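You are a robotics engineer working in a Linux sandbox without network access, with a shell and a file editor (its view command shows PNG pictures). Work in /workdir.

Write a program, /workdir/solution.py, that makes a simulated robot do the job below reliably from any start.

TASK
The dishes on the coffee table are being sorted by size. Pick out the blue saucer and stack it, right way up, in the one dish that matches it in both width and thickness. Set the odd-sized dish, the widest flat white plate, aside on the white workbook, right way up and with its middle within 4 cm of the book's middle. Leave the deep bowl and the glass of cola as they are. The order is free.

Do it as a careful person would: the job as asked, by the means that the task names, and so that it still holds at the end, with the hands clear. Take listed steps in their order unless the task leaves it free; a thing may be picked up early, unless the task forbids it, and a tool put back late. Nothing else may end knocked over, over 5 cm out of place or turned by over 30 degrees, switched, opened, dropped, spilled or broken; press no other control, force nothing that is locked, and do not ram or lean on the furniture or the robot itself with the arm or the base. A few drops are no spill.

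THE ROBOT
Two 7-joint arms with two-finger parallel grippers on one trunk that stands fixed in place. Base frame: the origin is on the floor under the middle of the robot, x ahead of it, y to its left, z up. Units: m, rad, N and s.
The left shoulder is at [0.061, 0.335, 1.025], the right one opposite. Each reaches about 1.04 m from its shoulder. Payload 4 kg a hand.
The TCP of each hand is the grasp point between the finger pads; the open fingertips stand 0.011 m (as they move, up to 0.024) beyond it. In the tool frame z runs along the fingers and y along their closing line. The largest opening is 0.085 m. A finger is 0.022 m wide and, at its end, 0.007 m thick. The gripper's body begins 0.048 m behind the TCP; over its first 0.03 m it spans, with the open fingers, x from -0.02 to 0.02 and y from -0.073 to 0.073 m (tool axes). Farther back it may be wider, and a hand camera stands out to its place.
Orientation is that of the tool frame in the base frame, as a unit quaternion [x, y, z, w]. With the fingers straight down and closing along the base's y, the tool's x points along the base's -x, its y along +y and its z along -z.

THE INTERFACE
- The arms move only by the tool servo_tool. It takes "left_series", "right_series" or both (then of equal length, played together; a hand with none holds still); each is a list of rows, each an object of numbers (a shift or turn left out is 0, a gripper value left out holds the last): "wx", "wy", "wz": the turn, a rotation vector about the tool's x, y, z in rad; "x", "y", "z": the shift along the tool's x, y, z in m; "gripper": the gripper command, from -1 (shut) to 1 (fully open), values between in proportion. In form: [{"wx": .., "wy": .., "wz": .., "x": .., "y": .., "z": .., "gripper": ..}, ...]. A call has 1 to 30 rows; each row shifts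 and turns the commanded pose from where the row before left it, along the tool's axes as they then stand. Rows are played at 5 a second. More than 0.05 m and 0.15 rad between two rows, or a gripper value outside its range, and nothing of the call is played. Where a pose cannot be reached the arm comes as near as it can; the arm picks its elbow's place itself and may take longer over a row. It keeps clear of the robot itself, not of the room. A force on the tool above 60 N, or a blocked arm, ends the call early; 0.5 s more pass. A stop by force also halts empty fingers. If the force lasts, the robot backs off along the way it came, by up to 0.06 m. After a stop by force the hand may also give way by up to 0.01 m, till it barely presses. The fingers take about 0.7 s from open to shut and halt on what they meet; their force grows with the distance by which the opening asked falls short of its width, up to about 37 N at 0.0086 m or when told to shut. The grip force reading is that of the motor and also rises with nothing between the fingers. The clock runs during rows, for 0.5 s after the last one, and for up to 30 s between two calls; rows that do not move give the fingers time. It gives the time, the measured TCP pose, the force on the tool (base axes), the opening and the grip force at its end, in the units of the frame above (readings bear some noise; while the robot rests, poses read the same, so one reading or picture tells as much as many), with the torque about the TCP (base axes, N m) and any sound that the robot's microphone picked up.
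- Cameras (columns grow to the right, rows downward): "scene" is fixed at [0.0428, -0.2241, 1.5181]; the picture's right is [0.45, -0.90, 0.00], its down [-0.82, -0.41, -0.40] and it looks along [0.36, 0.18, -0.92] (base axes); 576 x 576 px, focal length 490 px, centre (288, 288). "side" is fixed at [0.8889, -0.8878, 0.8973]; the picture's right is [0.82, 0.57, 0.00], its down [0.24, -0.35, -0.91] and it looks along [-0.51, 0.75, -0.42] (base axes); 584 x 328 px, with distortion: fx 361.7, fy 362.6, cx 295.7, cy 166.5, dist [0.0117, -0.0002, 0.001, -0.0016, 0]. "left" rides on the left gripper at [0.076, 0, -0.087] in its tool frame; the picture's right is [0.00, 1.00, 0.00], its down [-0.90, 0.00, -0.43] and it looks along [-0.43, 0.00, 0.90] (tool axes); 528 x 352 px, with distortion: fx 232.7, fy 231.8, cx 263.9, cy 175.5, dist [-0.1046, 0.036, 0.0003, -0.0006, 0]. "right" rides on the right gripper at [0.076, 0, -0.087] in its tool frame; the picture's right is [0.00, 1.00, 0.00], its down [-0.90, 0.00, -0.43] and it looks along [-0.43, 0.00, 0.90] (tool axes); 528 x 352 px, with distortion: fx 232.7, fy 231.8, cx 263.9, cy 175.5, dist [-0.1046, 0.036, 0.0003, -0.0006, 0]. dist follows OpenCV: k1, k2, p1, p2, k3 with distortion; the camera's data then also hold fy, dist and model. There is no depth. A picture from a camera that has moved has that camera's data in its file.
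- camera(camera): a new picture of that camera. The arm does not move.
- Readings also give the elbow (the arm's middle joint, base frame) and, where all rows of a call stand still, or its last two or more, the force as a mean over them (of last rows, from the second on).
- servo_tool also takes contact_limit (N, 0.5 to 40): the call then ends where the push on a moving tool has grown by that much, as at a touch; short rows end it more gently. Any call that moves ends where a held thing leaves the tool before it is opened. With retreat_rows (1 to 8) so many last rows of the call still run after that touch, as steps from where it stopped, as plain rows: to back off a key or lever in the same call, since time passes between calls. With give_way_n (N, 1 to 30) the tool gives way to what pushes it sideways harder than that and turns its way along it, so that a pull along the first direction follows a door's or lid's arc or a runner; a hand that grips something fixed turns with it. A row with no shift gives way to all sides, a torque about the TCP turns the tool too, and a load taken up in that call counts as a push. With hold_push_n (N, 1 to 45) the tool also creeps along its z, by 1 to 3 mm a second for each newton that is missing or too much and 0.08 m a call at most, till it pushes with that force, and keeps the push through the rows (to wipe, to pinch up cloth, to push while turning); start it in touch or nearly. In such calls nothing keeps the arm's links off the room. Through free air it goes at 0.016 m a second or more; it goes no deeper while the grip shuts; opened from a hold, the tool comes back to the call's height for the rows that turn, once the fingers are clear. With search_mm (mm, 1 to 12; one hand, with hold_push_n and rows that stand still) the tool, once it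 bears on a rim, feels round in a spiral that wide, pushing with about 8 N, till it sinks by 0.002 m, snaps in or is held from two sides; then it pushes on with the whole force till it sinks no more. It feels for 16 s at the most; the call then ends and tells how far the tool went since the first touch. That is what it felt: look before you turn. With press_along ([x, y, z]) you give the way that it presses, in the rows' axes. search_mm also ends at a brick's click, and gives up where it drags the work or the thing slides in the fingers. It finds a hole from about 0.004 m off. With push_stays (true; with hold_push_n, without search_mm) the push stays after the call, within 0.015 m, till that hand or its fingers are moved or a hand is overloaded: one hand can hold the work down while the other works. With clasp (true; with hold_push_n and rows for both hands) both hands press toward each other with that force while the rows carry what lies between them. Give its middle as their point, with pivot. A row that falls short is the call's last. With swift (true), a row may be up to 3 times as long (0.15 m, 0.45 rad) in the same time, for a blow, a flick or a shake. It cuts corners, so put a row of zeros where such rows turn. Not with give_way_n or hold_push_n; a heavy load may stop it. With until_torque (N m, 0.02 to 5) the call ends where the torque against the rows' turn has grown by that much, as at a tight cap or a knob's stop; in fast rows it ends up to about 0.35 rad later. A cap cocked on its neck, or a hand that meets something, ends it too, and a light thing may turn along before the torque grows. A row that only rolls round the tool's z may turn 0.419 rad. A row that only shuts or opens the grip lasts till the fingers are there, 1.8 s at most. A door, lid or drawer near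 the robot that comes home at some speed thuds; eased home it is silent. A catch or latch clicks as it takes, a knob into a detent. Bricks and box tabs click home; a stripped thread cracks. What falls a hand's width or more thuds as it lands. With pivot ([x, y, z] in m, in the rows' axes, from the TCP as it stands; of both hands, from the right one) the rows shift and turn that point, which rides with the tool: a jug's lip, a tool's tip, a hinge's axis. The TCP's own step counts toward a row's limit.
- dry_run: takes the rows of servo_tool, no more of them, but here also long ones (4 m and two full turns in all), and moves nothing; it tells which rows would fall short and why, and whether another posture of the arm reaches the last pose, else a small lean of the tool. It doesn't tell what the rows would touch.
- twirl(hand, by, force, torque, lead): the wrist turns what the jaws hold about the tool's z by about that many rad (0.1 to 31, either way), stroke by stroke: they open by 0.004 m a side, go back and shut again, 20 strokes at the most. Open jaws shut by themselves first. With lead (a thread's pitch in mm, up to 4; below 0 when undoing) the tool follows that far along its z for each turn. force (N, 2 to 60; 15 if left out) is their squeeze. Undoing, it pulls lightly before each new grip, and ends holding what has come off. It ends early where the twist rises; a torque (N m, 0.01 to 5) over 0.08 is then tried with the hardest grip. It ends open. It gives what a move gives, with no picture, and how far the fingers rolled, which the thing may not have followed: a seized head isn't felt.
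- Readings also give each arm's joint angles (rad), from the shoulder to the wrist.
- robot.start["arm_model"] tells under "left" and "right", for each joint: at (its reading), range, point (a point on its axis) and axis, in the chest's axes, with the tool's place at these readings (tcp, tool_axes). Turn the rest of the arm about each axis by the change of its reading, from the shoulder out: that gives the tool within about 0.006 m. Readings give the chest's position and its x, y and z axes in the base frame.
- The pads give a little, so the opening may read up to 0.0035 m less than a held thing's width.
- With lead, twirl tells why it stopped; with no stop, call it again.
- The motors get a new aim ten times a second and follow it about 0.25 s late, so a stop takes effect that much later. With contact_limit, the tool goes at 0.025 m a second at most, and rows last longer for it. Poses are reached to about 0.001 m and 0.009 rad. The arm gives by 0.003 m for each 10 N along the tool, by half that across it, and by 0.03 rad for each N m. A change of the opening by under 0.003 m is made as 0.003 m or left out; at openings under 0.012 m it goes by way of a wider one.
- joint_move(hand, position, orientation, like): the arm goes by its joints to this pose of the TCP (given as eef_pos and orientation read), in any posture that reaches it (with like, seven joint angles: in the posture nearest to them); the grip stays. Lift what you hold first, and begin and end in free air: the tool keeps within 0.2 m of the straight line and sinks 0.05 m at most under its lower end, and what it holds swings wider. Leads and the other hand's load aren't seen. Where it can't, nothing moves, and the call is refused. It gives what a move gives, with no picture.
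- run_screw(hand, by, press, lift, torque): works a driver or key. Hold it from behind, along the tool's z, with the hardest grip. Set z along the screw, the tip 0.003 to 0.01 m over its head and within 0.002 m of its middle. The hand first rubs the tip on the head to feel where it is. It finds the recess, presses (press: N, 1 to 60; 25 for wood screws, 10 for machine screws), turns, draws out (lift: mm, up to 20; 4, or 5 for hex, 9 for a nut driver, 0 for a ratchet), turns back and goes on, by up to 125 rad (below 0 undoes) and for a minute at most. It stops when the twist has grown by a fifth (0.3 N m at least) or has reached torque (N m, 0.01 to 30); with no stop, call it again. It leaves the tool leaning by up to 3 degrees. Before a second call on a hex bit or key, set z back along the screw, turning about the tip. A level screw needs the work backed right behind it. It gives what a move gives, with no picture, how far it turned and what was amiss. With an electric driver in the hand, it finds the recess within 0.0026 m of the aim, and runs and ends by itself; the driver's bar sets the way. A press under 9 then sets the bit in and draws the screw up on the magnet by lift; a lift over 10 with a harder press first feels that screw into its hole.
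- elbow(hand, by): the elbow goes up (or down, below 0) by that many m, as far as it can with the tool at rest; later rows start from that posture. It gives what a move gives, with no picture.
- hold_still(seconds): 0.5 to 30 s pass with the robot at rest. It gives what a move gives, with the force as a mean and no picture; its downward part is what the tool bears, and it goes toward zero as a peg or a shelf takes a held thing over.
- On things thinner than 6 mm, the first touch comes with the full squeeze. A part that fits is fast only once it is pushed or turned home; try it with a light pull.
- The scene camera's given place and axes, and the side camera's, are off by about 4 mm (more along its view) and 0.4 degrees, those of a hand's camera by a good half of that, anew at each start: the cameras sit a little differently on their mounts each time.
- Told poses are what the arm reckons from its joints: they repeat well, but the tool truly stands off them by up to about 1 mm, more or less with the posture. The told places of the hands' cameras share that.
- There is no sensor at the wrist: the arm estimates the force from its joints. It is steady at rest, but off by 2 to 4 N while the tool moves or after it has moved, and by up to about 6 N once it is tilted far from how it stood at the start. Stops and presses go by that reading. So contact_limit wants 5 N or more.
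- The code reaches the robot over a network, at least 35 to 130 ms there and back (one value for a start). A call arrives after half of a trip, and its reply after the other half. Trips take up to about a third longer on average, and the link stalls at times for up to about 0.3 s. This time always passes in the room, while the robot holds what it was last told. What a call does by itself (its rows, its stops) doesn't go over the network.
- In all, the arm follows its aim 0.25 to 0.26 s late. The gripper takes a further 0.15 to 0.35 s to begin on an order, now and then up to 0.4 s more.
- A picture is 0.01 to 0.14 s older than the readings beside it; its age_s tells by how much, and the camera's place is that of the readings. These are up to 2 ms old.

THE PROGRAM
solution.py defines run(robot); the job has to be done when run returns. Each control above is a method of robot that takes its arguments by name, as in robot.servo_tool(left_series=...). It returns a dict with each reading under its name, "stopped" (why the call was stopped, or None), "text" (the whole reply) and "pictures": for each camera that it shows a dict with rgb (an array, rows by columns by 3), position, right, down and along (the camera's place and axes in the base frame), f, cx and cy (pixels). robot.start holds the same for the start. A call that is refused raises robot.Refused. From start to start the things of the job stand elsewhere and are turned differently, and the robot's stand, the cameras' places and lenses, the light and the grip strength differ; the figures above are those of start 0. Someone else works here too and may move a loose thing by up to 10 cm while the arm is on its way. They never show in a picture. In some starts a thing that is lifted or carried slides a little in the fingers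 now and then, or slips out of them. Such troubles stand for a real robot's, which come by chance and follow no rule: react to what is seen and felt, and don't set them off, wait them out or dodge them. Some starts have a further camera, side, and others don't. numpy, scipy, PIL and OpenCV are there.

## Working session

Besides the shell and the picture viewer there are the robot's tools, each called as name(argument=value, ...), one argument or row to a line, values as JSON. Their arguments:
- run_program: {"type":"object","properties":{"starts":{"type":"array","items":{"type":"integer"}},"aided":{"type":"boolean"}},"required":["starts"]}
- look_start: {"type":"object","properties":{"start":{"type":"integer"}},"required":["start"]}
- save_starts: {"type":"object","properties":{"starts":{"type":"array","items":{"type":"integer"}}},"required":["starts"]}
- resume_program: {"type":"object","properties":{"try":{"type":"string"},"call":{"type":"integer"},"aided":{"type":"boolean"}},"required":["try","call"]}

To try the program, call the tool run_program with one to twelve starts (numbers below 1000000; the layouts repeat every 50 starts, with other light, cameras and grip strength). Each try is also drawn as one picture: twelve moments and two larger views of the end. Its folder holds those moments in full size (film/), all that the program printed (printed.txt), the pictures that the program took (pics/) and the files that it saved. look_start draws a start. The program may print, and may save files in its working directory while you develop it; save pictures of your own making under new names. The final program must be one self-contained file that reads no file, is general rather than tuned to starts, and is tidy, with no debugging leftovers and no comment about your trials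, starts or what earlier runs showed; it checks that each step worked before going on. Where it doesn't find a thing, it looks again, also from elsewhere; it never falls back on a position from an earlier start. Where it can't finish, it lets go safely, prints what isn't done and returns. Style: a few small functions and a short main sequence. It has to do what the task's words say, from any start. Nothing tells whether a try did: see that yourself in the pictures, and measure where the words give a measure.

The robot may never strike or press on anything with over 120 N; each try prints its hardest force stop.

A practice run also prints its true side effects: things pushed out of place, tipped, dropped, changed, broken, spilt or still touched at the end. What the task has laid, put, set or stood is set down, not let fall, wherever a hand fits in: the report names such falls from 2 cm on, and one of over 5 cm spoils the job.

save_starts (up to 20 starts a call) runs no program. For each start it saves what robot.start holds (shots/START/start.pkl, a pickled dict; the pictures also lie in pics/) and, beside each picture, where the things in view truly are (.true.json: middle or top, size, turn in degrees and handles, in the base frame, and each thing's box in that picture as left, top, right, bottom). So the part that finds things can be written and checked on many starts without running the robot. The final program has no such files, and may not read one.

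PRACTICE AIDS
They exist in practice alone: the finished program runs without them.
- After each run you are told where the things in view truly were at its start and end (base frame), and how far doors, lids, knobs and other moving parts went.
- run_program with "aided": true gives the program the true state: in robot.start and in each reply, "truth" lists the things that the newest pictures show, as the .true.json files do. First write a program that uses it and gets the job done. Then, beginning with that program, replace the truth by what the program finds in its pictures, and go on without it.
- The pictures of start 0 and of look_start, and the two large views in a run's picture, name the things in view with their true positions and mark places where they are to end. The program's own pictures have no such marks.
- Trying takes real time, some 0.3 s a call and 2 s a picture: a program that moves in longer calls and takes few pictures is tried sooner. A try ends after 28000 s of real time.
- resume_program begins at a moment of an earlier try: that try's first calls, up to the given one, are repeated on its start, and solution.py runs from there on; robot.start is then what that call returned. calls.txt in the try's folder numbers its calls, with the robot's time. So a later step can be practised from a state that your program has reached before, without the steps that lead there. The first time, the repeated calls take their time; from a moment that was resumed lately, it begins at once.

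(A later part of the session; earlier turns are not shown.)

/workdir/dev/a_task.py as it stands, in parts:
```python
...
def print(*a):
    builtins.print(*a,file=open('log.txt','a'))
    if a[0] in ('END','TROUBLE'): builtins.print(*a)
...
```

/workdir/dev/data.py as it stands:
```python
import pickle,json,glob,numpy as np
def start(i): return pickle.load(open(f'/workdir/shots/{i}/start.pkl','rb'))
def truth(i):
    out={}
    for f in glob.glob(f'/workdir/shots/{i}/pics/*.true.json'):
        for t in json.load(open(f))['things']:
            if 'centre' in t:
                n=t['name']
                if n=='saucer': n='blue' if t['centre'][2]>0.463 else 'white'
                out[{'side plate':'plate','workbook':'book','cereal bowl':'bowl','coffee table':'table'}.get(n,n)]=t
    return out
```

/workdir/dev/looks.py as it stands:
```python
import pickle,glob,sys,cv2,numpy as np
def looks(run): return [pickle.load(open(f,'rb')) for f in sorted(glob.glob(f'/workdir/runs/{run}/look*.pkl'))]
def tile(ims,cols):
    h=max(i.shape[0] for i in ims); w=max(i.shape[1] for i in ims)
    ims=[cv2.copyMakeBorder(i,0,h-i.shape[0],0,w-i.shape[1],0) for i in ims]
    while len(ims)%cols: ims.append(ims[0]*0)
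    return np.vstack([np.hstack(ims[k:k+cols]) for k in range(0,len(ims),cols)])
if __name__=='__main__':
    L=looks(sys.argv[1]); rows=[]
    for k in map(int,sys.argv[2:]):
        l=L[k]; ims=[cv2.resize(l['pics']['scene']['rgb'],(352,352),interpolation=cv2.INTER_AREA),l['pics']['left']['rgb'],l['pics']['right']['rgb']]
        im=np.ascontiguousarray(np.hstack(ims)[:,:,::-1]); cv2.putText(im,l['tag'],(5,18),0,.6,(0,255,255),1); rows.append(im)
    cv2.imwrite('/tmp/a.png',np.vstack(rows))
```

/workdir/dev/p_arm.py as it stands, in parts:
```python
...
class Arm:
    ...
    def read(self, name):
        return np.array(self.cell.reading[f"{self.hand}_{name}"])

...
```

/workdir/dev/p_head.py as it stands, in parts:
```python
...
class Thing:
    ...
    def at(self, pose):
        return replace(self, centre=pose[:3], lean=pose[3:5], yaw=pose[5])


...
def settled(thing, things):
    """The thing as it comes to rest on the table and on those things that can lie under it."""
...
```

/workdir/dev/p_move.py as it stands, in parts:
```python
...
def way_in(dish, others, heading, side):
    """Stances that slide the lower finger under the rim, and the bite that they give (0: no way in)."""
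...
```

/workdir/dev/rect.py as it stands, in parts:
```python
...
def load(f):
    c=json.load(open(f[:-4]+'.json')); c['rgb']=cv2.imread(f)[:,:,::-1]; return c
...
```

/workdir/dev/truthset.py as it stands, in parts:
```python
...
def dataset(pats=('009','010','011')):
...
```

View /tmp/a.png

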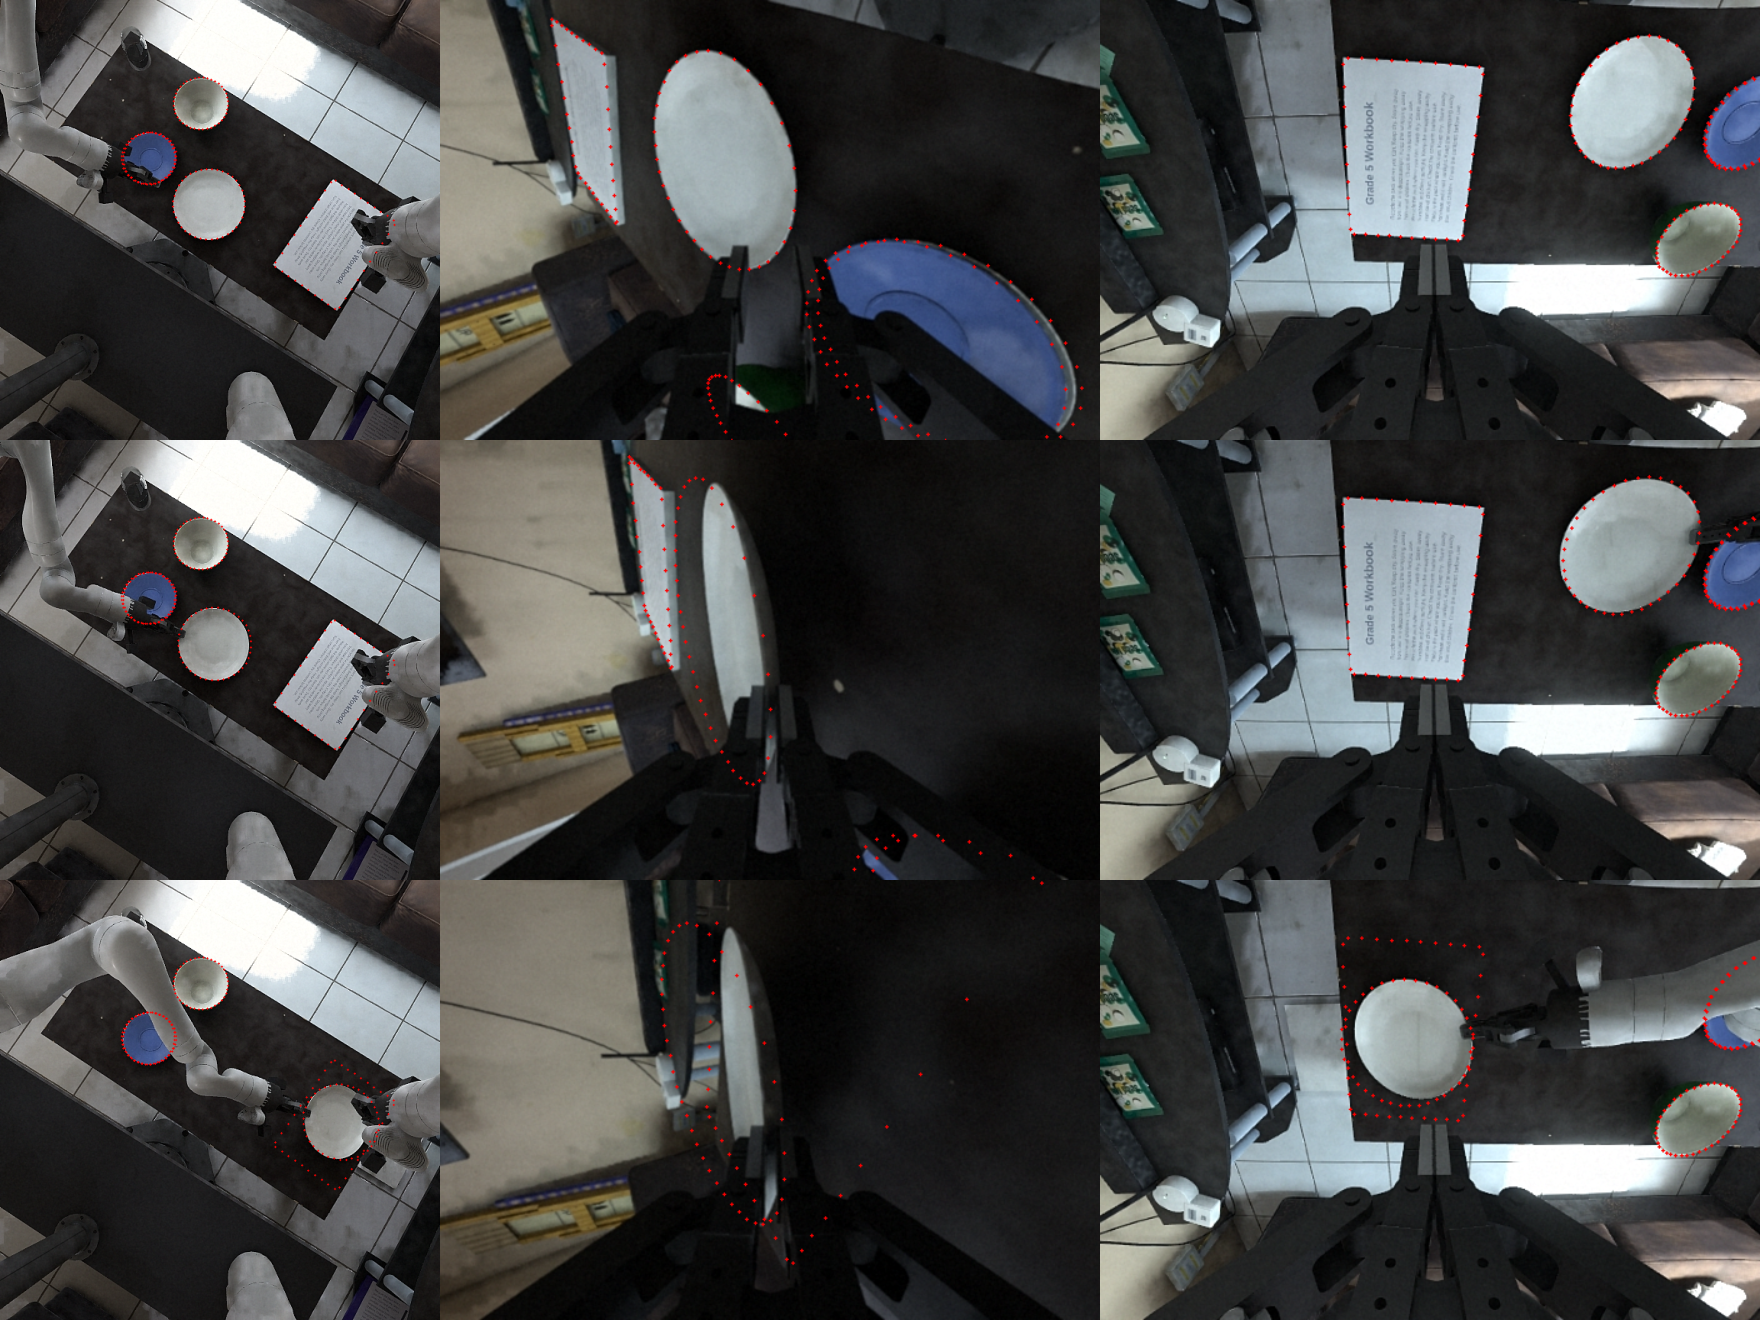

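```bash
cd /workdir/runs; sed -n '/PLAN plate/,$p' 017_start28/log.txt | grep -v 'bowl  \|saucer  \|saucer 0' | head -40; for d in 017_*; do echo $d $(grep -h 'rows G' -B1 $d/log.txt | grep 'contact_limit.* p 4[6-9]' | sed 's/.* at \[//; s/\].*//' | awk '{print $3}') '|' $(grep -A5 'held=[bp]' $d/log.txt | awk '/held=/{h=substr($0,index($0,"held=")+5,4)} $1~/^(blue|plate)/{ if (substr($1,1,4)==h) print h, ($1=="blue"?$3:$2), $NF}'); done
```

```text
PLAN plate ('right', -1, -45)
    84.5 right 1 rows G  at [ 0.5488 -0.3772  0.8499] h -90 p 90 gap 0.0201 f [-0.  2.  0.]  
    89.3 right 20 rows   at [0.4787 0.0341 0.6473] h -45 p 76 gap 0.0201 f [ 0.  0. -2.]  
    90.7 right 4 rows   at [0.4398 0.0322 0.5626] h -45 p 48 gap 0.0201 f [ 1.  0. -0.]  
LOOK 5 t=91 held=None
      plate        2.69 [ 0.5507 -0.0787  0.46  ] tilt 0
      workbook     1.74 [ 0.6715 -0.3457  0.4569] tilt 0
    96.8 right 13 rows  {'contact_limit': 12} at [0.4516 0.0192 0.5162] h -45 p 48 gap 0.0201 f [ 1.  1. -1.]  
   101.4 right 20 rows  {'contact_limit': 12} at [ 0.4818 -0.0066  0.482 ] h -45 p 48 gap 0.0201 f [0. 2. 4.]  
   103.4 right 7 rows  {'contact_limit': 12} at [ 0.4897 -0.0165  0.4805] h -45 p 48 gap 0.0205 f [-3.  4.  7.]  
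   104.6 right 1 rows G  at [ 0.4902 -0.0214  0.4769] h -45 p 48 gap 0.0 f [ 0. -1.  3.]  
   106.0 right 4 rows   at [ 0.4742 -0.0062  0.5208] h -45 p 48 gap 0.0 f [ 1. -1. -2.]  
   110.7 right 20 rows   at [ 0.545  -0.295   0.8146] h -80 p 90 gap 0.0 f [ 0.  1. -1.]  
   112.1 right 4 rows   at [ 0.548  -0.3776  0.8505] h -90 p 90 gap 0.0 f [-2. -0. -2.]  
LOOK 6 t=112 held=None
      plate        3.00 [0.5433 0.0101 0.46  ] tilt 0
      workbook     1.89 [ 0.6714 -0.346   0.457 ] tilt 0
PLAN plate ('right', 1, 45)
   118.3 right 1 rows G  at [ 0.5483 -0.3771  0.8502] h 90 p 90 gap 0.0201 f [-2.  0. -2.]  
   122.6 right 15 rows   at [ 0.4313 -0.1021  0.5626] h 45 p 48 gap 0.0201 f [ 0.  0. -0.]  
LOOK 7 t=123 held=None
      plate        2.71 [0.5442 0.0098 0.46  ] tilt 0
      workbook     1.25 [ 0.6719 -0.3461  0.457 ] tilt 0
   128.6 right 13 rows  {'contact_limit': 12} at [ 0.4458 -0.0881  0.5162] h 45 p 48 gap 0.0201 f [-0.  0. -1.]  
   133.2 right 20 rows  {'contact_limit': 12} at [ 0.4744 -0.0597  0.4783] h 45 p 48 gap 0.0201 f [-1.  0. -1.]  
   135.2 right 7 rows  {'contact_limit': 12} at [ 0.4848 -0.05    0.4789] h 45 p 48 gap 0.0201 f [ 0. -1. -2.]  
   136.7 right 1 rows G  at [ 0.4853 -0.0491  0.4807] h 45 p 47 gap 0.0092 f [ 0. -0.  2.]  
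   140.3 right 15 rows   at [ 0.484  -0.0498  0.5093] h 45 p 32 gap 0.005 f [-1.  1. -3.]  
LOOK 8 t=140 held=plate
      plate        2.17 [0.5554 0.0214 0.4838] tilt 8
      workbook     1.25 [ 0.6721 -0.3461  0.457 ] tilt 0
   147.6 right 20 rows   at [ 0.5392 -0.2553  0.523 ] h 26 p 31 gap 0.005 f [-0.  0. -3.]  
   150.4 right 11 rows   at [ 0.576  -0.3725  0.5237] h 15 p 31 gap 0.004 f [ 0. -1. -4.]  
LOOK 9 t=150 held=plate
      plate        0.77 [ 0.6737 -0.3454  0.4994] tilt 8
      workbook     1.05 [ 0.675  -0.3462  0.457 ] tilt 0
   155.7 right 10 rows  {'contact_limit': 12} at [ 0.5789 -0.3713  0.491 ] h 15 p 30 gap 0.0043 f [-1.  1.  0.]  
   156.9 right 1 rows G  at [ 0.579  -0.3714  0.4909] h 15 p 31 gap 0.0139 f [-0.  1.  0.]  
   160.1 right 13 rows   at [ 0.541  -0.3829  0.4912] h 15 p 31 gap 0.0139 f [ 0.  0. -2.]  
   161.7 right 4 rows   at [ 0.5225 -0.3879  0.5369] h 15 p 31 gap 0.0139 f [-1. -0. -1.]  
017_start10 0.485 0.4791 | blue 1.83 14 blue 2.05 13 plat 2.17 9 plat 1.43 7
017_start22 0.4845 0.5108 0.4796 | blue 1.93 15 blue 1.28 12 blue 1.17 12 plat 2.23 8 plat 1.84 7
017_start23 0.4853 0.4781 | blue 1.59 14 blue 1.20 12 plat 2.17 9 plat 0.79 7
017_start24 0.485 0.4788 | blue 2.05 14 blue 2.11 12 plat 2.20 11 plat 0.72 10
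017_start25 0.4848 0.4857 | blue 2.03 13 blue 2.02 13 plat 0.69 5 plat 0.49 3
017_start26 0.4854 0.4793 | blue 1.71 14 blue 1.98 13 plat 1.74 9 plat 0.93 8
017_start27 0.4846 0.4785 | blue 2.07 14 blue 2.04 13 plat 2.14 9 plat 1.37 8
017_start28 0.4845 0.4805 0.4789 | blue 1.76 14 blue 1.14 13 plat 2.17 8 plat 0.77 8
017_start29 0.4846 0.4787 | blue 2.05 14 blue 2.00 13 plat 1.84 8 plat 1.52 8
017_start60 0.4848 0.4789 | blue 1.88 14 blue 2.03 13 plat 2.02 8 plat 1.84 7
017_start63 0.4849 0.4791 | blue 1.61 13 blue 1.14 12 plat 2.11 9 plat 1.27 8
017_start67 0.4843 0.4793 | blue 2.06 14 blue 2.07 12 plat 1.81 8 plat 1.45 8
```

```bash
cd /workdir/dev; cat > t_slide.py <<'EOF'
from truthset import *
exec(open('p_move.py').read())
def stance_of(r,hand):
    R=Rotation.from_quat(r[hand+'_orientation']).as_matrix(); side=np.sign(R[2,1]); left=side*R[:,0]; h=np.arctan2(-left[0],left[1])
    return np.r_[r[hand+'_eef_pos'],h,np.arctan2(-R[2,2],R[:2,2]@[np.cos(h),np.sin(h)])]
for run,L in dataset(('009','010','011')):
    out=run
    for l in L:
        tag=l['tag'].split()
        if tag[0] in('lifted','hover'):
            st=stance_of(l['reading'],tag[1])
            c=[t for t in l['T'].values() if t.name in('plate','blue saucer') and t.centre[2]>.48 and np.linalg.norm(t.centre-st[:3])<.13]
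            if not c: continue
            t=c[0]; d=t.centre-[0,0,.01]-st[:3]; h=st[3]
            out+=f" | {t.name[0]}{tag[0][0]} fw {1e3*(d[0]*np.cos(h)+d[1]*np.sin(h)):3.0f} lf {1e3*(-d[0]*np.sin(h)+d[1]*np.cos(h)):3.0f} dz {1e3*d[2]:3.0f} tl {t.score:2} g {1e3*l['reading'][tag[1]+'_finger_gap']:.1f}"
    print(out)
EOF
python t_slide.py
```

```text
009_start0 | bl fw  72 lf   0 dz -28 tl 14 g 3.1 | bh fw  73 lf  -1 dz -25 tl 12 g 3.1 | pl fw 100 lf   2 dz -29 tl 10 g 6.5 | ph fw 101 lf   1 dz -23 tl  7 g 4.4
009_start1 | bl fw  72 lf   0 dz -28 tl 14 g 2.8 | bh fw  72 lf   1 dz -26 tl 13 g 2.8 | pl fw  99 lf  -2 dz -26 tl  9 g 4.4 | ph fw 100 lf  -2 dz -23 tl  8 g 4.4
010_start2 | bl fw  72 lf   1 dz -28 tl 14 g 3.2 | bh fw  75 lf   1 dz -29 tl 12 g 2.4 | pl fw  99 lf   0 dz -25 tl  9 g 4.1 | ph fw 102 lf   1 dz -21 tl  6 g 4.1
010_start3 | bl fw  73 lf  -0 dz -28 tl 14 g 3.1 | bh fw  73 lf   1 dz -26 tl 12 g 3.1 | pl fw 100 lf   1 dz -26 tl  9 g 4.3 | ph fw 101 lf   2 dz -23 tl  7 g 3.9
010_start4 | bl fw  72 lf   0 dz -28 tl 14 g 2.7 | bh fw  73 lf   0 dz -25 tl 13 g 2.7 | pl fw 100 lf  -0 dz -24 tl  9 g 4.8 | ph fw 101 lf  -1 dz -23 tl  8 g 4.8
010_start5 | bl fw  72 lf   1 dz -27 tl 14 g 3.2 | bh fw  72 lf   1 dz -26 tl 13 g 3.2 | pl fw  99 lf  -1 dz -26 tl  9 g 4.0 | ph fw  99 lf  -0 dz -23 tl  7 g 4.0
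010_start6 | bl fw  71 lf   1 dz -29 tl 14 g 3.2 | bh fw  72 lf   1 dz -28 tl 13 g 3.2 | pl fw 101 lf   0 dz -25 tl  8 g 4.7 | ph fw 101 lf  -0 dz -22 tl  7 g 4.7
010_start7 | bl fw  71 lf  -0 dz -27 tl 14 g 2.7 | bh fw  72 lf   0 dz -25 tl 13 g 2.7 | pl fw  98 lf  -1 dz -25 tl  9 g 4.0 | ph fw  99 lf   0 dz -23 tl  7 g 4.0
010_start8 | bl fw  72 lf   3 dz -28 tl 14 g 2.9 | bh fw  82 lf   3 dz -38 tl 16 g 1.2 | pl fw  99 lf  -0 dz -25 tl  9 g 4.1 | ph fw 100 lf  -0 dz -22 tl  7 g 4.1
010_start9 | bl fw  71 lf   1 dz -28 tl 14 g 2.8 | bh fw  76 lf   2 dz -29 tl 13 g 7.7 | pl fw 100 lf  -2 dz -26 tl  9 g 4.3 | ph fw 101 lf  -0 dz -22 tl  7 g 4.0
011_start10 | bl fw  72 lf   0 dz -28 tl 14 g 2.8 | bh fw  75 lf  -2 dz -29 tl 13 g 2.8 | bh fw  74 lf  -2 dz -29 tl 13 g 2.8 | pl fw 101 lf  -1 dz -26 tl  8 g 4.8 | ph fw 102 lf  -1 dz -23 tl  7 g 4.8
011_start11 | bl fw  73 lf  -0 dz -27 tl 14 g 2.3 | bh fw  78 lf  -0 dz -29 tl 13 g 2.0 | pl fw  98 lf   0 dz -26 tl  9 g 4.0 | ph fw  93 lf   0 dz -22 tl  9 g 4.4
011_start12 | bl fw  72 lf  -1 dz -27 tl 14 g 3.2 | bh fw  80 lf   1 dz -34 tl 14 g 1.6 | pl fw  99 lf   1 dz -25 tl  9 g 4.3 | ph fw 100 lf   1 dz -24 tl  8 g 4.3
011_start13 | bl fw  71 lf   0 dz -28 tl 14 g 2.8 | bh fw  77 lf   0 dz -30 tl 13 g 2.1 | pl fw  99 lf  -1 dz -25 tl  9 g 3.9 | ph fw 100 lf  -0 dz -22 tl  7 g 3.9
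011_start14 | bl fw  71 lf   0 dz -28 tl 14 g 2.9 | bh fw  71 lf   0 dz -25 tl 12 g 2.9 | pl fw  99 lf  -0 dz -25 tl  9 g 4.1 | ph fw  99 lf   0 dz -23 tl  8 g 4.1
011_start15 | bl fw  72 lf   1 dz -26 tl 14 g 2.7 | bh fw  78 lf  -0 dz -30 tl 13 g 2.0 | pl fw  99 lf   0 dz -25 tl  9 g 4.3 | ph fw  98 lf   0 dz -27 tl 10 g 4.7
011_start16 | bl fw  72 lf  -1 dz -27 tl 14 g 2.6 | bh fw  72 lf  -0 dz -25 tl 13 g 2.6 | pl fw 100 lf   0 dz -25 tl  9 g 4.3 | ph fw  99 lf   2 dz -24 tl  8 g 4.3
011_start17 | bl fw  72 lf   1 dz -28 tl 14 g 3.2 | bh fw  73 lf   1 dz -26 tl 12 g 3.2 | pl fw 101 lf  -1 dz -25 tl  9 g 4.8 | ph fw 100 lf  -1 dz -22 tl  7 g 4.8
011_start18 | bl fw  73 lf   0 dz -28 tl 14 g 3.1 | bh fw  78 lf   0 dz -31 tl 13 g 2.8 | pl fw  99 lf  -1 dz -25 tl  9 g 4.0 | ph fw  96 lf   1 dz -23 tl  8 g 4.3
011_start19 | bl fw  75 lf   1 dz -30 tl 14 g 1.9 | bl fw  73 lf  -1 dz -28 tl 14 g 2.4 | bl fw  78 lf   2 dz -41 tl 17 g 2.4
011_start20 | bl fw  71 lf   0 dz -28 tl 14 g 2.9 | bh fw  78 lf  -1 dz -31 tl 13 g 1.9 | pl fw  98 lf  -1 dz -26 tl  9 g 4.5 | ph fw  98 lf  -1 dz -27 tl 10 g 4.8
011_start21 | bl fw  72 lf  -1 dz -28 tl 14 g 3.2 | bh fw  72 lf  -1 dz -27 tl 13 g 3.2 | pl fw 100 lf   0 dz -26 tl  9 g 4.8 | ph fw 100 lf   0 dz -23 tl  8 g 4.8
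```

```bash
cd /workdir/dev; cat t_plan.py | head -40; cat > t_bite.py <<'EOF'
import pickle
exec(open('p_head.py').read()+open('p_see.py').read()+open('p_move.py').read())
np.set_printoptions(linewidth=220,suppress=True,precision=1)
for run,k,name in (('017_start25',1,'blue saucer'),('017_start25',5,'plate'),('017_start10',5,'plate'),('017_start22',4,'blue saucer'),('017_start25',5,'blue saucer')):
    l=pickle.load(open(f'/workdir/runs/{run}/look{k:02d}.pkl','rb')); T={n:Thing(n,None).at(p) for n,p in l['before'].items()}
    print(run,name,T[name].pose*1e3,np.array([1e3*way_in(T[name],[t for n,t in T.items() if n!=name],np.radians(h),1)[1] for h in range(-180,180,15)]))
EOF
python t_bite.py; sed -n '1,/PLAN plate/p' ../runs/017_start22/log.txt | grep -v 'bowl  \|workbook  ' | tail -42
```

```text
import sys,time
from data import *
exec(open('p_head.py').read()+open('p_move.py').read().replace("    return best[1]\n","    return best\n").replace("options[costs.argmin()][1][0, 3])","options[costs.argmin()][1][0, 3],ways[costs.argmin()],costs.min()-options[costs.argmin()][0])"))
import kin
class A:
    def __init__(s,st,hand,p):
        m=st['arm_model'][hand]; s.hand=hand
        s.model={k:np.array(v) for k,v in m.items()}; s.model['chest']=np.array(st['chest position']); s.model['axis']/=np.linalg.norm(s.model['axis'],axis=1)[:,None]
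        s.shoulder=s.model['point'][1]; s.p=np.array(p); s.joints=kin.follow(m,np.array(m['at']),s.p,np.diag([-1.,1,-1]))
    def stance(s,side,h): return np.r_[s.p,h,np.pi/2]
    def links(s):
        t,R,P,_=forward(s.model,s.joints[None]); return np.vstack([links(t,R,P)[0],t])
rng=np.random.default_rng(int(sys.argv[1])); J=float(sys.argv[2])
for i in range(30):
    T=truth(i); st=start(i)
    j=lambda:np.r_[rng.uniform(-J,J,2),0]
    c=lambda n,dz:np.array(T[n]['centre'])+[0,0,dz]
    d=j()*.6
    th=dict(blue=Thing('blue saucer',c('blue',.01)+d),plate=Thing('plate',c('plate',.01)+d),white=Thing('white saucer',c('white',.01)+j()*[1,.3,0]),bowl=Thing('bowl',c('bowl',.034)),book=Thing('workbook',c('book',.007)+j()*[1,.3,0],yaw=np.radians(T['book']['yaw'])))
    p=th['plate'].centre
    arms=[A(st,h,[np.clip(p[0],.42,.6),s*.33+.6*p[1],.85]) for h,s in HANDS.items()]
    out=f"{i} {p[:2].round(2)} w{th['white'].centre[:2].round(2)} b{th['book'].centre[:2].round(2)}"
    for a,b in (('blue','white'),('plate','book')):
        t=time.time(); cost,pl=plan_pick(arms,th[a],th[b],[v for k,v in th.items() if k!=a])
        out+=f" | {cost:5.1f} "+(f"st {pl[4]:4.1f} {pl[0].hand:5} {pl[1]:2} {np.degrees(pl[2]):4.0f}>{np.degrees(pl[3][-1,3]):4.0f} h{pl[3][25,2]-.45:.3f}" if pl else 'NONE')+f" {time.time()-t:.1f}s"
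        th['blue']=Thing('blue saucer',th['white'].centre+[0,0,.006])
    print(out)
017_start25 blue saucer [370.4 -31.  476.   -0.   -0.   -0.1] [20. 20.  0.  0. 20.  0. 20. 20. 20. 20. 20. 20. 20. 20. 20. 20. 20. 20. 20. 20. 20. 20. 20. 20.]
017_start25 plate [371.9 -30.3 470.   -0.   -0.   -1.2] [20.   0.   0.   0.   0.   0.   0.  10.4 20.  20.  20.  20.  20.  20.  20.  20.  20.  20.  20.  20.  20.  20.  20.  20. ]
017_start10 plate [450.2 213.4 470.   -0.   -0.   -1.2] [20.   0.   0.   0.   0.   0.   0.   0.  11.2 20.  20.  20.  20.  20.  20.  20.  20.  20.  20.  20.  20.  20.  20.  20. ]
017_start22 blue saucer [512.1 337.5 479.9  53.2 325.8   0. ] [ 0.   0.   0.   0.   0.   0.   0.   0.   5.2 10.2 17.  21.  21.  21.  21.  21.  21.  21.  21.  21.  21.  21.  21.   0. ]
017_start25 blue saucer [394.6 180.2 476.3   0.   12.4  -0.2] [0.  0.  0.  0.  0.  0.  0.  0.  0.  0.  0.  0.  0.  0.  0.  0.  0.  3.7 3.8 3.7 0.  0.  0.  0. ]
    50.8 left 4 rows   at [0.4684 0.246  0.5786] h -291 p 31 gap 0.0 f [ 2. -1.  0.]  
    55.4 left 20 rows   at [0.5224 0.3071 0.7368] h -232 p 90 gap 0.0 f [0. 0. 0.]  
    59.8 left 19 rows   at [0.5018 0.4528 0.8514] h -90 p 90 gap 0.0 f [-0.  0. -2.]  
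LOOK 3 t=60 held=None
      blue saucer  1.56 [0.5116 0.3342 0.4704] tilt 19
      plate        1.70 [0.4993 0.2082 0.46  ] tilt 0
      white saucer 2.00 [0.4914 0.5912 0.46  ] tilt 0
PLAN blue saucer ('left', -1, -300)
    65.7 left 1 rows G  at [0.5016 0.4528 0.8509] h -90 p 90 gap 0.02 f [-0.  0. -2.]  
    70.3 left 20 rows   at [0.5042 0.3254 0.7603] h -206 p 90 gap 0.02 f [1. 2. 1.]  
    75.1 left 20 rows   at [0.4672 0.2258 0.6249] h -300 p 62 gap 0.02 f [0. 1. 1.]  
    76.2 left 2 rows   at [0.4474 0.2244 0.5928] h -300 p 48 gap 0.02 f [1. 0. 3.]  
LOOK 4 t=76 held=None
      blue saucer  2.21 [0.5119 0.3342 0.4703] tilt 20
      plate        1.46 [0.4994 0.2078 0.46  ] tilt 0
      white saucer 2.00 [0.4915 0.5911 0.46  ] tilt 0
    81.8 left 13 rows  {'contact_limit': 12} at [0.4573 0.2423 0.5483] h -300 p 48 gap 0.02 f [0. 0. 3.]  
    86.4 left 20 rows  {'contact_limit': 12} at [0.4776 0.2772 0.5091] h -300 p 48 gap 0.02 f [ 0. -1.  1.]  
    88.5 left 7 rows  {'contact_limit': 12} at [0.4845 0.2896 0.5108] h -300 p 48 gap 0.02 f [ 0. -0. -0.]  
    89.8 left 1 rows G  at [0.4844 0.2896 0.5105] h -300 p 48 gap 0.0035 f [ 0. -1.  0.]  
    93.7 left 16 rows   at [0.4843 0.2896 0.5124] h -300 p 31 gap 0.004 f [ 2.  0. -1.]  
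LOOK 5 t=94 held=blue saucer
      blue saucer  1.28 [0.5202 0.3464 0.4905] tilt 12
      plate        0.95 [0.4994 0.2081 0.46  ] tilt 0
      white saucer 1.33 [0.4916 0.591  0.4601] tilt 0
   100.8 left 20 rows   at [0.4881 0.5249 0.5256] h -270 p 31 gap 0.004 f [ 3. -2. -0.]  
LOOK 6 t=101 held=blue saucer
      blue saucer  1.17 [0.4904 0.5915 0.5039] tilt 12
      plate        1.55 [0.4994 0.2082 0.46  ] tilt 0
      white saucer 0.23 [0.4916 0.591  0.4601] tilt 0
   105.4 left 9 rows  {'contact_limit': 12} at [0.49   0.5245 0.4971] h -270 p 31 gap 0.0035 f [ 1. -2.  2.]  
   106.6 left 1 rows G  at [0.4898 0.5247 0.4969] h -270 p 31 gap 0.0141 f [ 0. -2.  2.]  
   110.6 left 17 rows   at [0.4895 0.4858 0.4783] h -270 p 31 gap 0.0141 f [-0. -1.  4.]  
   112.0 left 4 rows   at [0.4891 0.4664 0.5227] h -270 p 31 gap 0.0141 f [2. 0. 1.]  
   116.6 left 20 rows   at [0.5349 0.4621 0.7378] h -216 p 90 gap 0.0141 f [-0.  0. -2.]  
   121.0 left 19 rows   at [0.5018 0.4537 0.8494] h -90 p 90 gap 0.0141 f [-0.  1. -2.]  
   122.0 left 1 rows G  at [0.502  0.454  0.8493] h -90 p 90 gap 0.0 f [-1.  1. -1.]  
LOOK 7 t=122 held=None
      blue saucer  1.97 [0.4911 0.5852 0.4666] tilt 1
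      plate        2.47 [0.4998 0.2085 0.46  ] tilt 0
      white saucer 0.11 [0.4916 0.591  0.4601] tilt 0
PLAN plate ('left', -1, -90)
```

```bash
cd /workdir/dev; cat > t_bite2.py <<'EOF'
exec(open('p_head.py').read()+open('p_see.py').read()+open('p_move.py').read())
np.set_printoptions(linewidth=220,suppress=True,precision=0)
W=Thing('white saucer',np.array([.5,0,.47]))
for off in (0,6,8,11,15,20,25,30,40,50,60,70,80,100,120,140):
    B=settled(Thing('blue saucer',np.array([.5+off*1e-3,0,.47])),[W])
    print(off,(B.centre[2]*1e3).round(1),np.degrees(B.lean[0]).round(1),np.array([1e3*way_in(B,[W],np.radians(h),1)[1] for h in range(0,181,15)]))
EOF
python t_bite2.py
```

```text
0 476.0 -0.0 [0. 0. 0. 0. 0. 0. 0. 0. 0. 0. 0. 0. 0.]
6 476.6 -1.2 [0. 0. 0. 0. 0. 0. 0. 0. 4. 4. 4. 4. 4.]
8 476.9 -1.7 [0. 0. 0. 0. 0. 0. 0. 4. 4. 5. 5. 6. 6.]
11 477.7 -3.2 [0. 0. 0. 0. 0. 0. 0. 4. 6. 6. 8. 8. 9.]
15 478.3 -4.4 [ 0.  0.  0.  0.  0.  0.  4.  5.  7.  9. 10. 11. 12.]
20 479.1 -5.9 [ 0.  0.  0.  0.  0.  0.  4.  6.  9. 11. 13. 15. 16.]
25 479.9 -7.4 [ 0.  0.  0.  0.  0.  0.  4.  8. 11. 14. 16. 21. 21.]
30 480.6 -8.9 [ 0.  0.  0.  0.  0.  0.  5.  9. 13. 17. 21. 21. 21.]
40 482.4 -12.2 [ 0.  0.  0.  0.  0.  0.  7. 12. 21. 21. 21. 21. 21.]
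50 484.8 -14.6 [ 7.  0.  0.  0.  0.  0.  9. 16. 21. 21. 21. 21. 21.]
60 487.5 -15.3 [ 9.  9.  0.  0.  0.  6. 13. 21. 21. 21. 21. 21. 21.]
70 488.9 27.4 [21. 21. 21. 21. 21. 21. 21. 21. 16.  8.  3.  0.  0.]
80 486.3 25.4 [21. 21. 21. 21. 21. 20. 21. 21. 14.  7.  0.  0.  0.]
100 479.6 18.3 [21. 21. 21. 21. 18. 21. 21. 20. 13.  7.  4.  0.  0.]
120 474.7 9.0 [11.  7.  0.  0. 21. 21. 21. 20. 16. 14. 12. 11. 11.]
140 471.3 2.5 [ 0.  0.  0. 21. 21. 21. 21. 19. 19. 18. 17. 17. 17.]
```

```bash
cd /workdir/runs; for r in 016_start0 016_start19 016_start12; do echo $r; awk '/^LOOK 3/,/^LOOK 4/' $r/log.txt | grep -v 'bowl  \|workbook  \|plate  ' | head -8 | cut -c1-220; done
```

```text
016_start0
LOOK 3 t=45 held=blue saucer
      blue saucer  1.92 [0.394 0.264 0.505] tilt 13  err [3. 1. 4.] true tilt 13
      white saucer 0.36 [0.395  0.2601 0.46  ] tilt 0  err [3.  0.1 0. ] true tilt 0
    48.4 right 1 rows  {'contact_limit': 12} at [0.3946 0.184  0.5297] h 90 p 31 gap 0.0021 f [-1.  1. -2.]   [saucer [0.393 0.26  0.501] tilt 12]
    50.8 right 9 rows  {'contact_limit': 12} at [0.3951 0.1847 0.4974] h 90 p 31 gap 0.0021 f [-0.  0.  0.]   [saucer [0.393 0.262 0.472] tilt 9]
    52.4 right 1 rows G  at [0.3951 0.1848 0.4969] h 90 p 31 gap 0.014 f [-0.  1.  0.]   [saucer [0.393 0.261 0.469] tilt 6] [saucer [0.392 0.26  0.46 ] tilt 0]
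    55.8 right 14 rows   at [0.3936 0.1453 0.491 ] h 90 p 31 gap 0.014 f [-1.  1.  1.]   [saucer [0.393 0.26  0.466] tilt 0]
    57.1 right 4 rows   at [0.3938 0.1253 0.5357] h 90 p 31 gap 0.014 f [0. 1. 1.]  
016_start19
LOOK 3 t=47 held=blue saucer
      blue saucer  1.39 [0.3003 0.3613 0.5012] tilt 12  err [ 0.3 -2.7  0.2] true tilt 13
      white saucer 0.24 [0.2993 0.356  0.4602] tilt 0  err [ 1.3 -3.   0.2] true tilt 0
    50.7 right 2 rows  {'contact_limit': 12} at [0.3008 0.2836 0.5331] h 90 p 31 gap 0.0029 f [-0. -1. -3.]   [saucer [0.299 0.359 0.501] tilt 13]
    53.5 right 10 rows  {'contact_limit': 12} at [0.2991 0.2842 0.4962] h 90 p 31 gap 0.0029 f [-0. -1. -2.]   [saucer [0.298 0.362 0.47 ] tilt 7] [saucer [0.297 0.359 0.46 ] tilt 0]
    54.7 right 1 rows G  at [0.2998 0.2847 0.4971] h 90 p 31 gap 0.0136 f [1. 0. 1.]  
    58.7 right 17 rows   at [0.2995 0.2458 0.4772] h 90 p 31 gap 0.0136 f [-0.  1.  1.]   [saucer [0.297 0.356 0.466] tilt 0]
    60.1 right 4 rows   at [0.3003 0.2244 0.521 ] h 90 p 31 gap 0.0141 f [-0. -1. -2.]  
016_start12
LOOK 3 t=47 held=blue saucer
      blue saucer  1.73 [0.4263 0.3969 0.5043] tilt 12  err [ 1.3 -0.1  0.3] true tilt 12
      white saucer 0.32 [0.4246 0.3935 0.46  ] tilt 0  err [ 1.6 -0.5  0. ] true tilt 0
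    50.5 right 1 rows  {'contact_limit': 12} at [0.405  0.3228 0.53  ] h 75 p 31 gap 0.0032 f [-2.  2.  4.]   [saucer [0.423 0.393 0.504] tilt 12]
    53.0 right 9 rows  {'contact_limit': 12} at [0.4058 0.324  0.4967] h 75 p 31 gap 0.0029 f [-3.  1.  5.]   [saucer [0.424 0.395 0.474] tilt 9]
    54.2 right 1 rows G  at [0.4062 0.324  0.497 ] h 75 p 31 gap 0.014 f [-2.  2.  5.]   [saucer [0.425 0.394 0.471] tilt 7] [saucer [0.423 0.394 0.46 ] tilt 0]
    58.2 right 17 rows   at [0.3945 0.2864 0.4772] h 75 p 31 gap 0.014 f [-1.  0.  5.]   [saucer [0.423 0.39  0.466] tilt 0]
    59.9 right 4 rows   at [0.3897 0.2671 0.5226] h 75 p 31 gap 0.014 f [-2.  1.  5.]  
```

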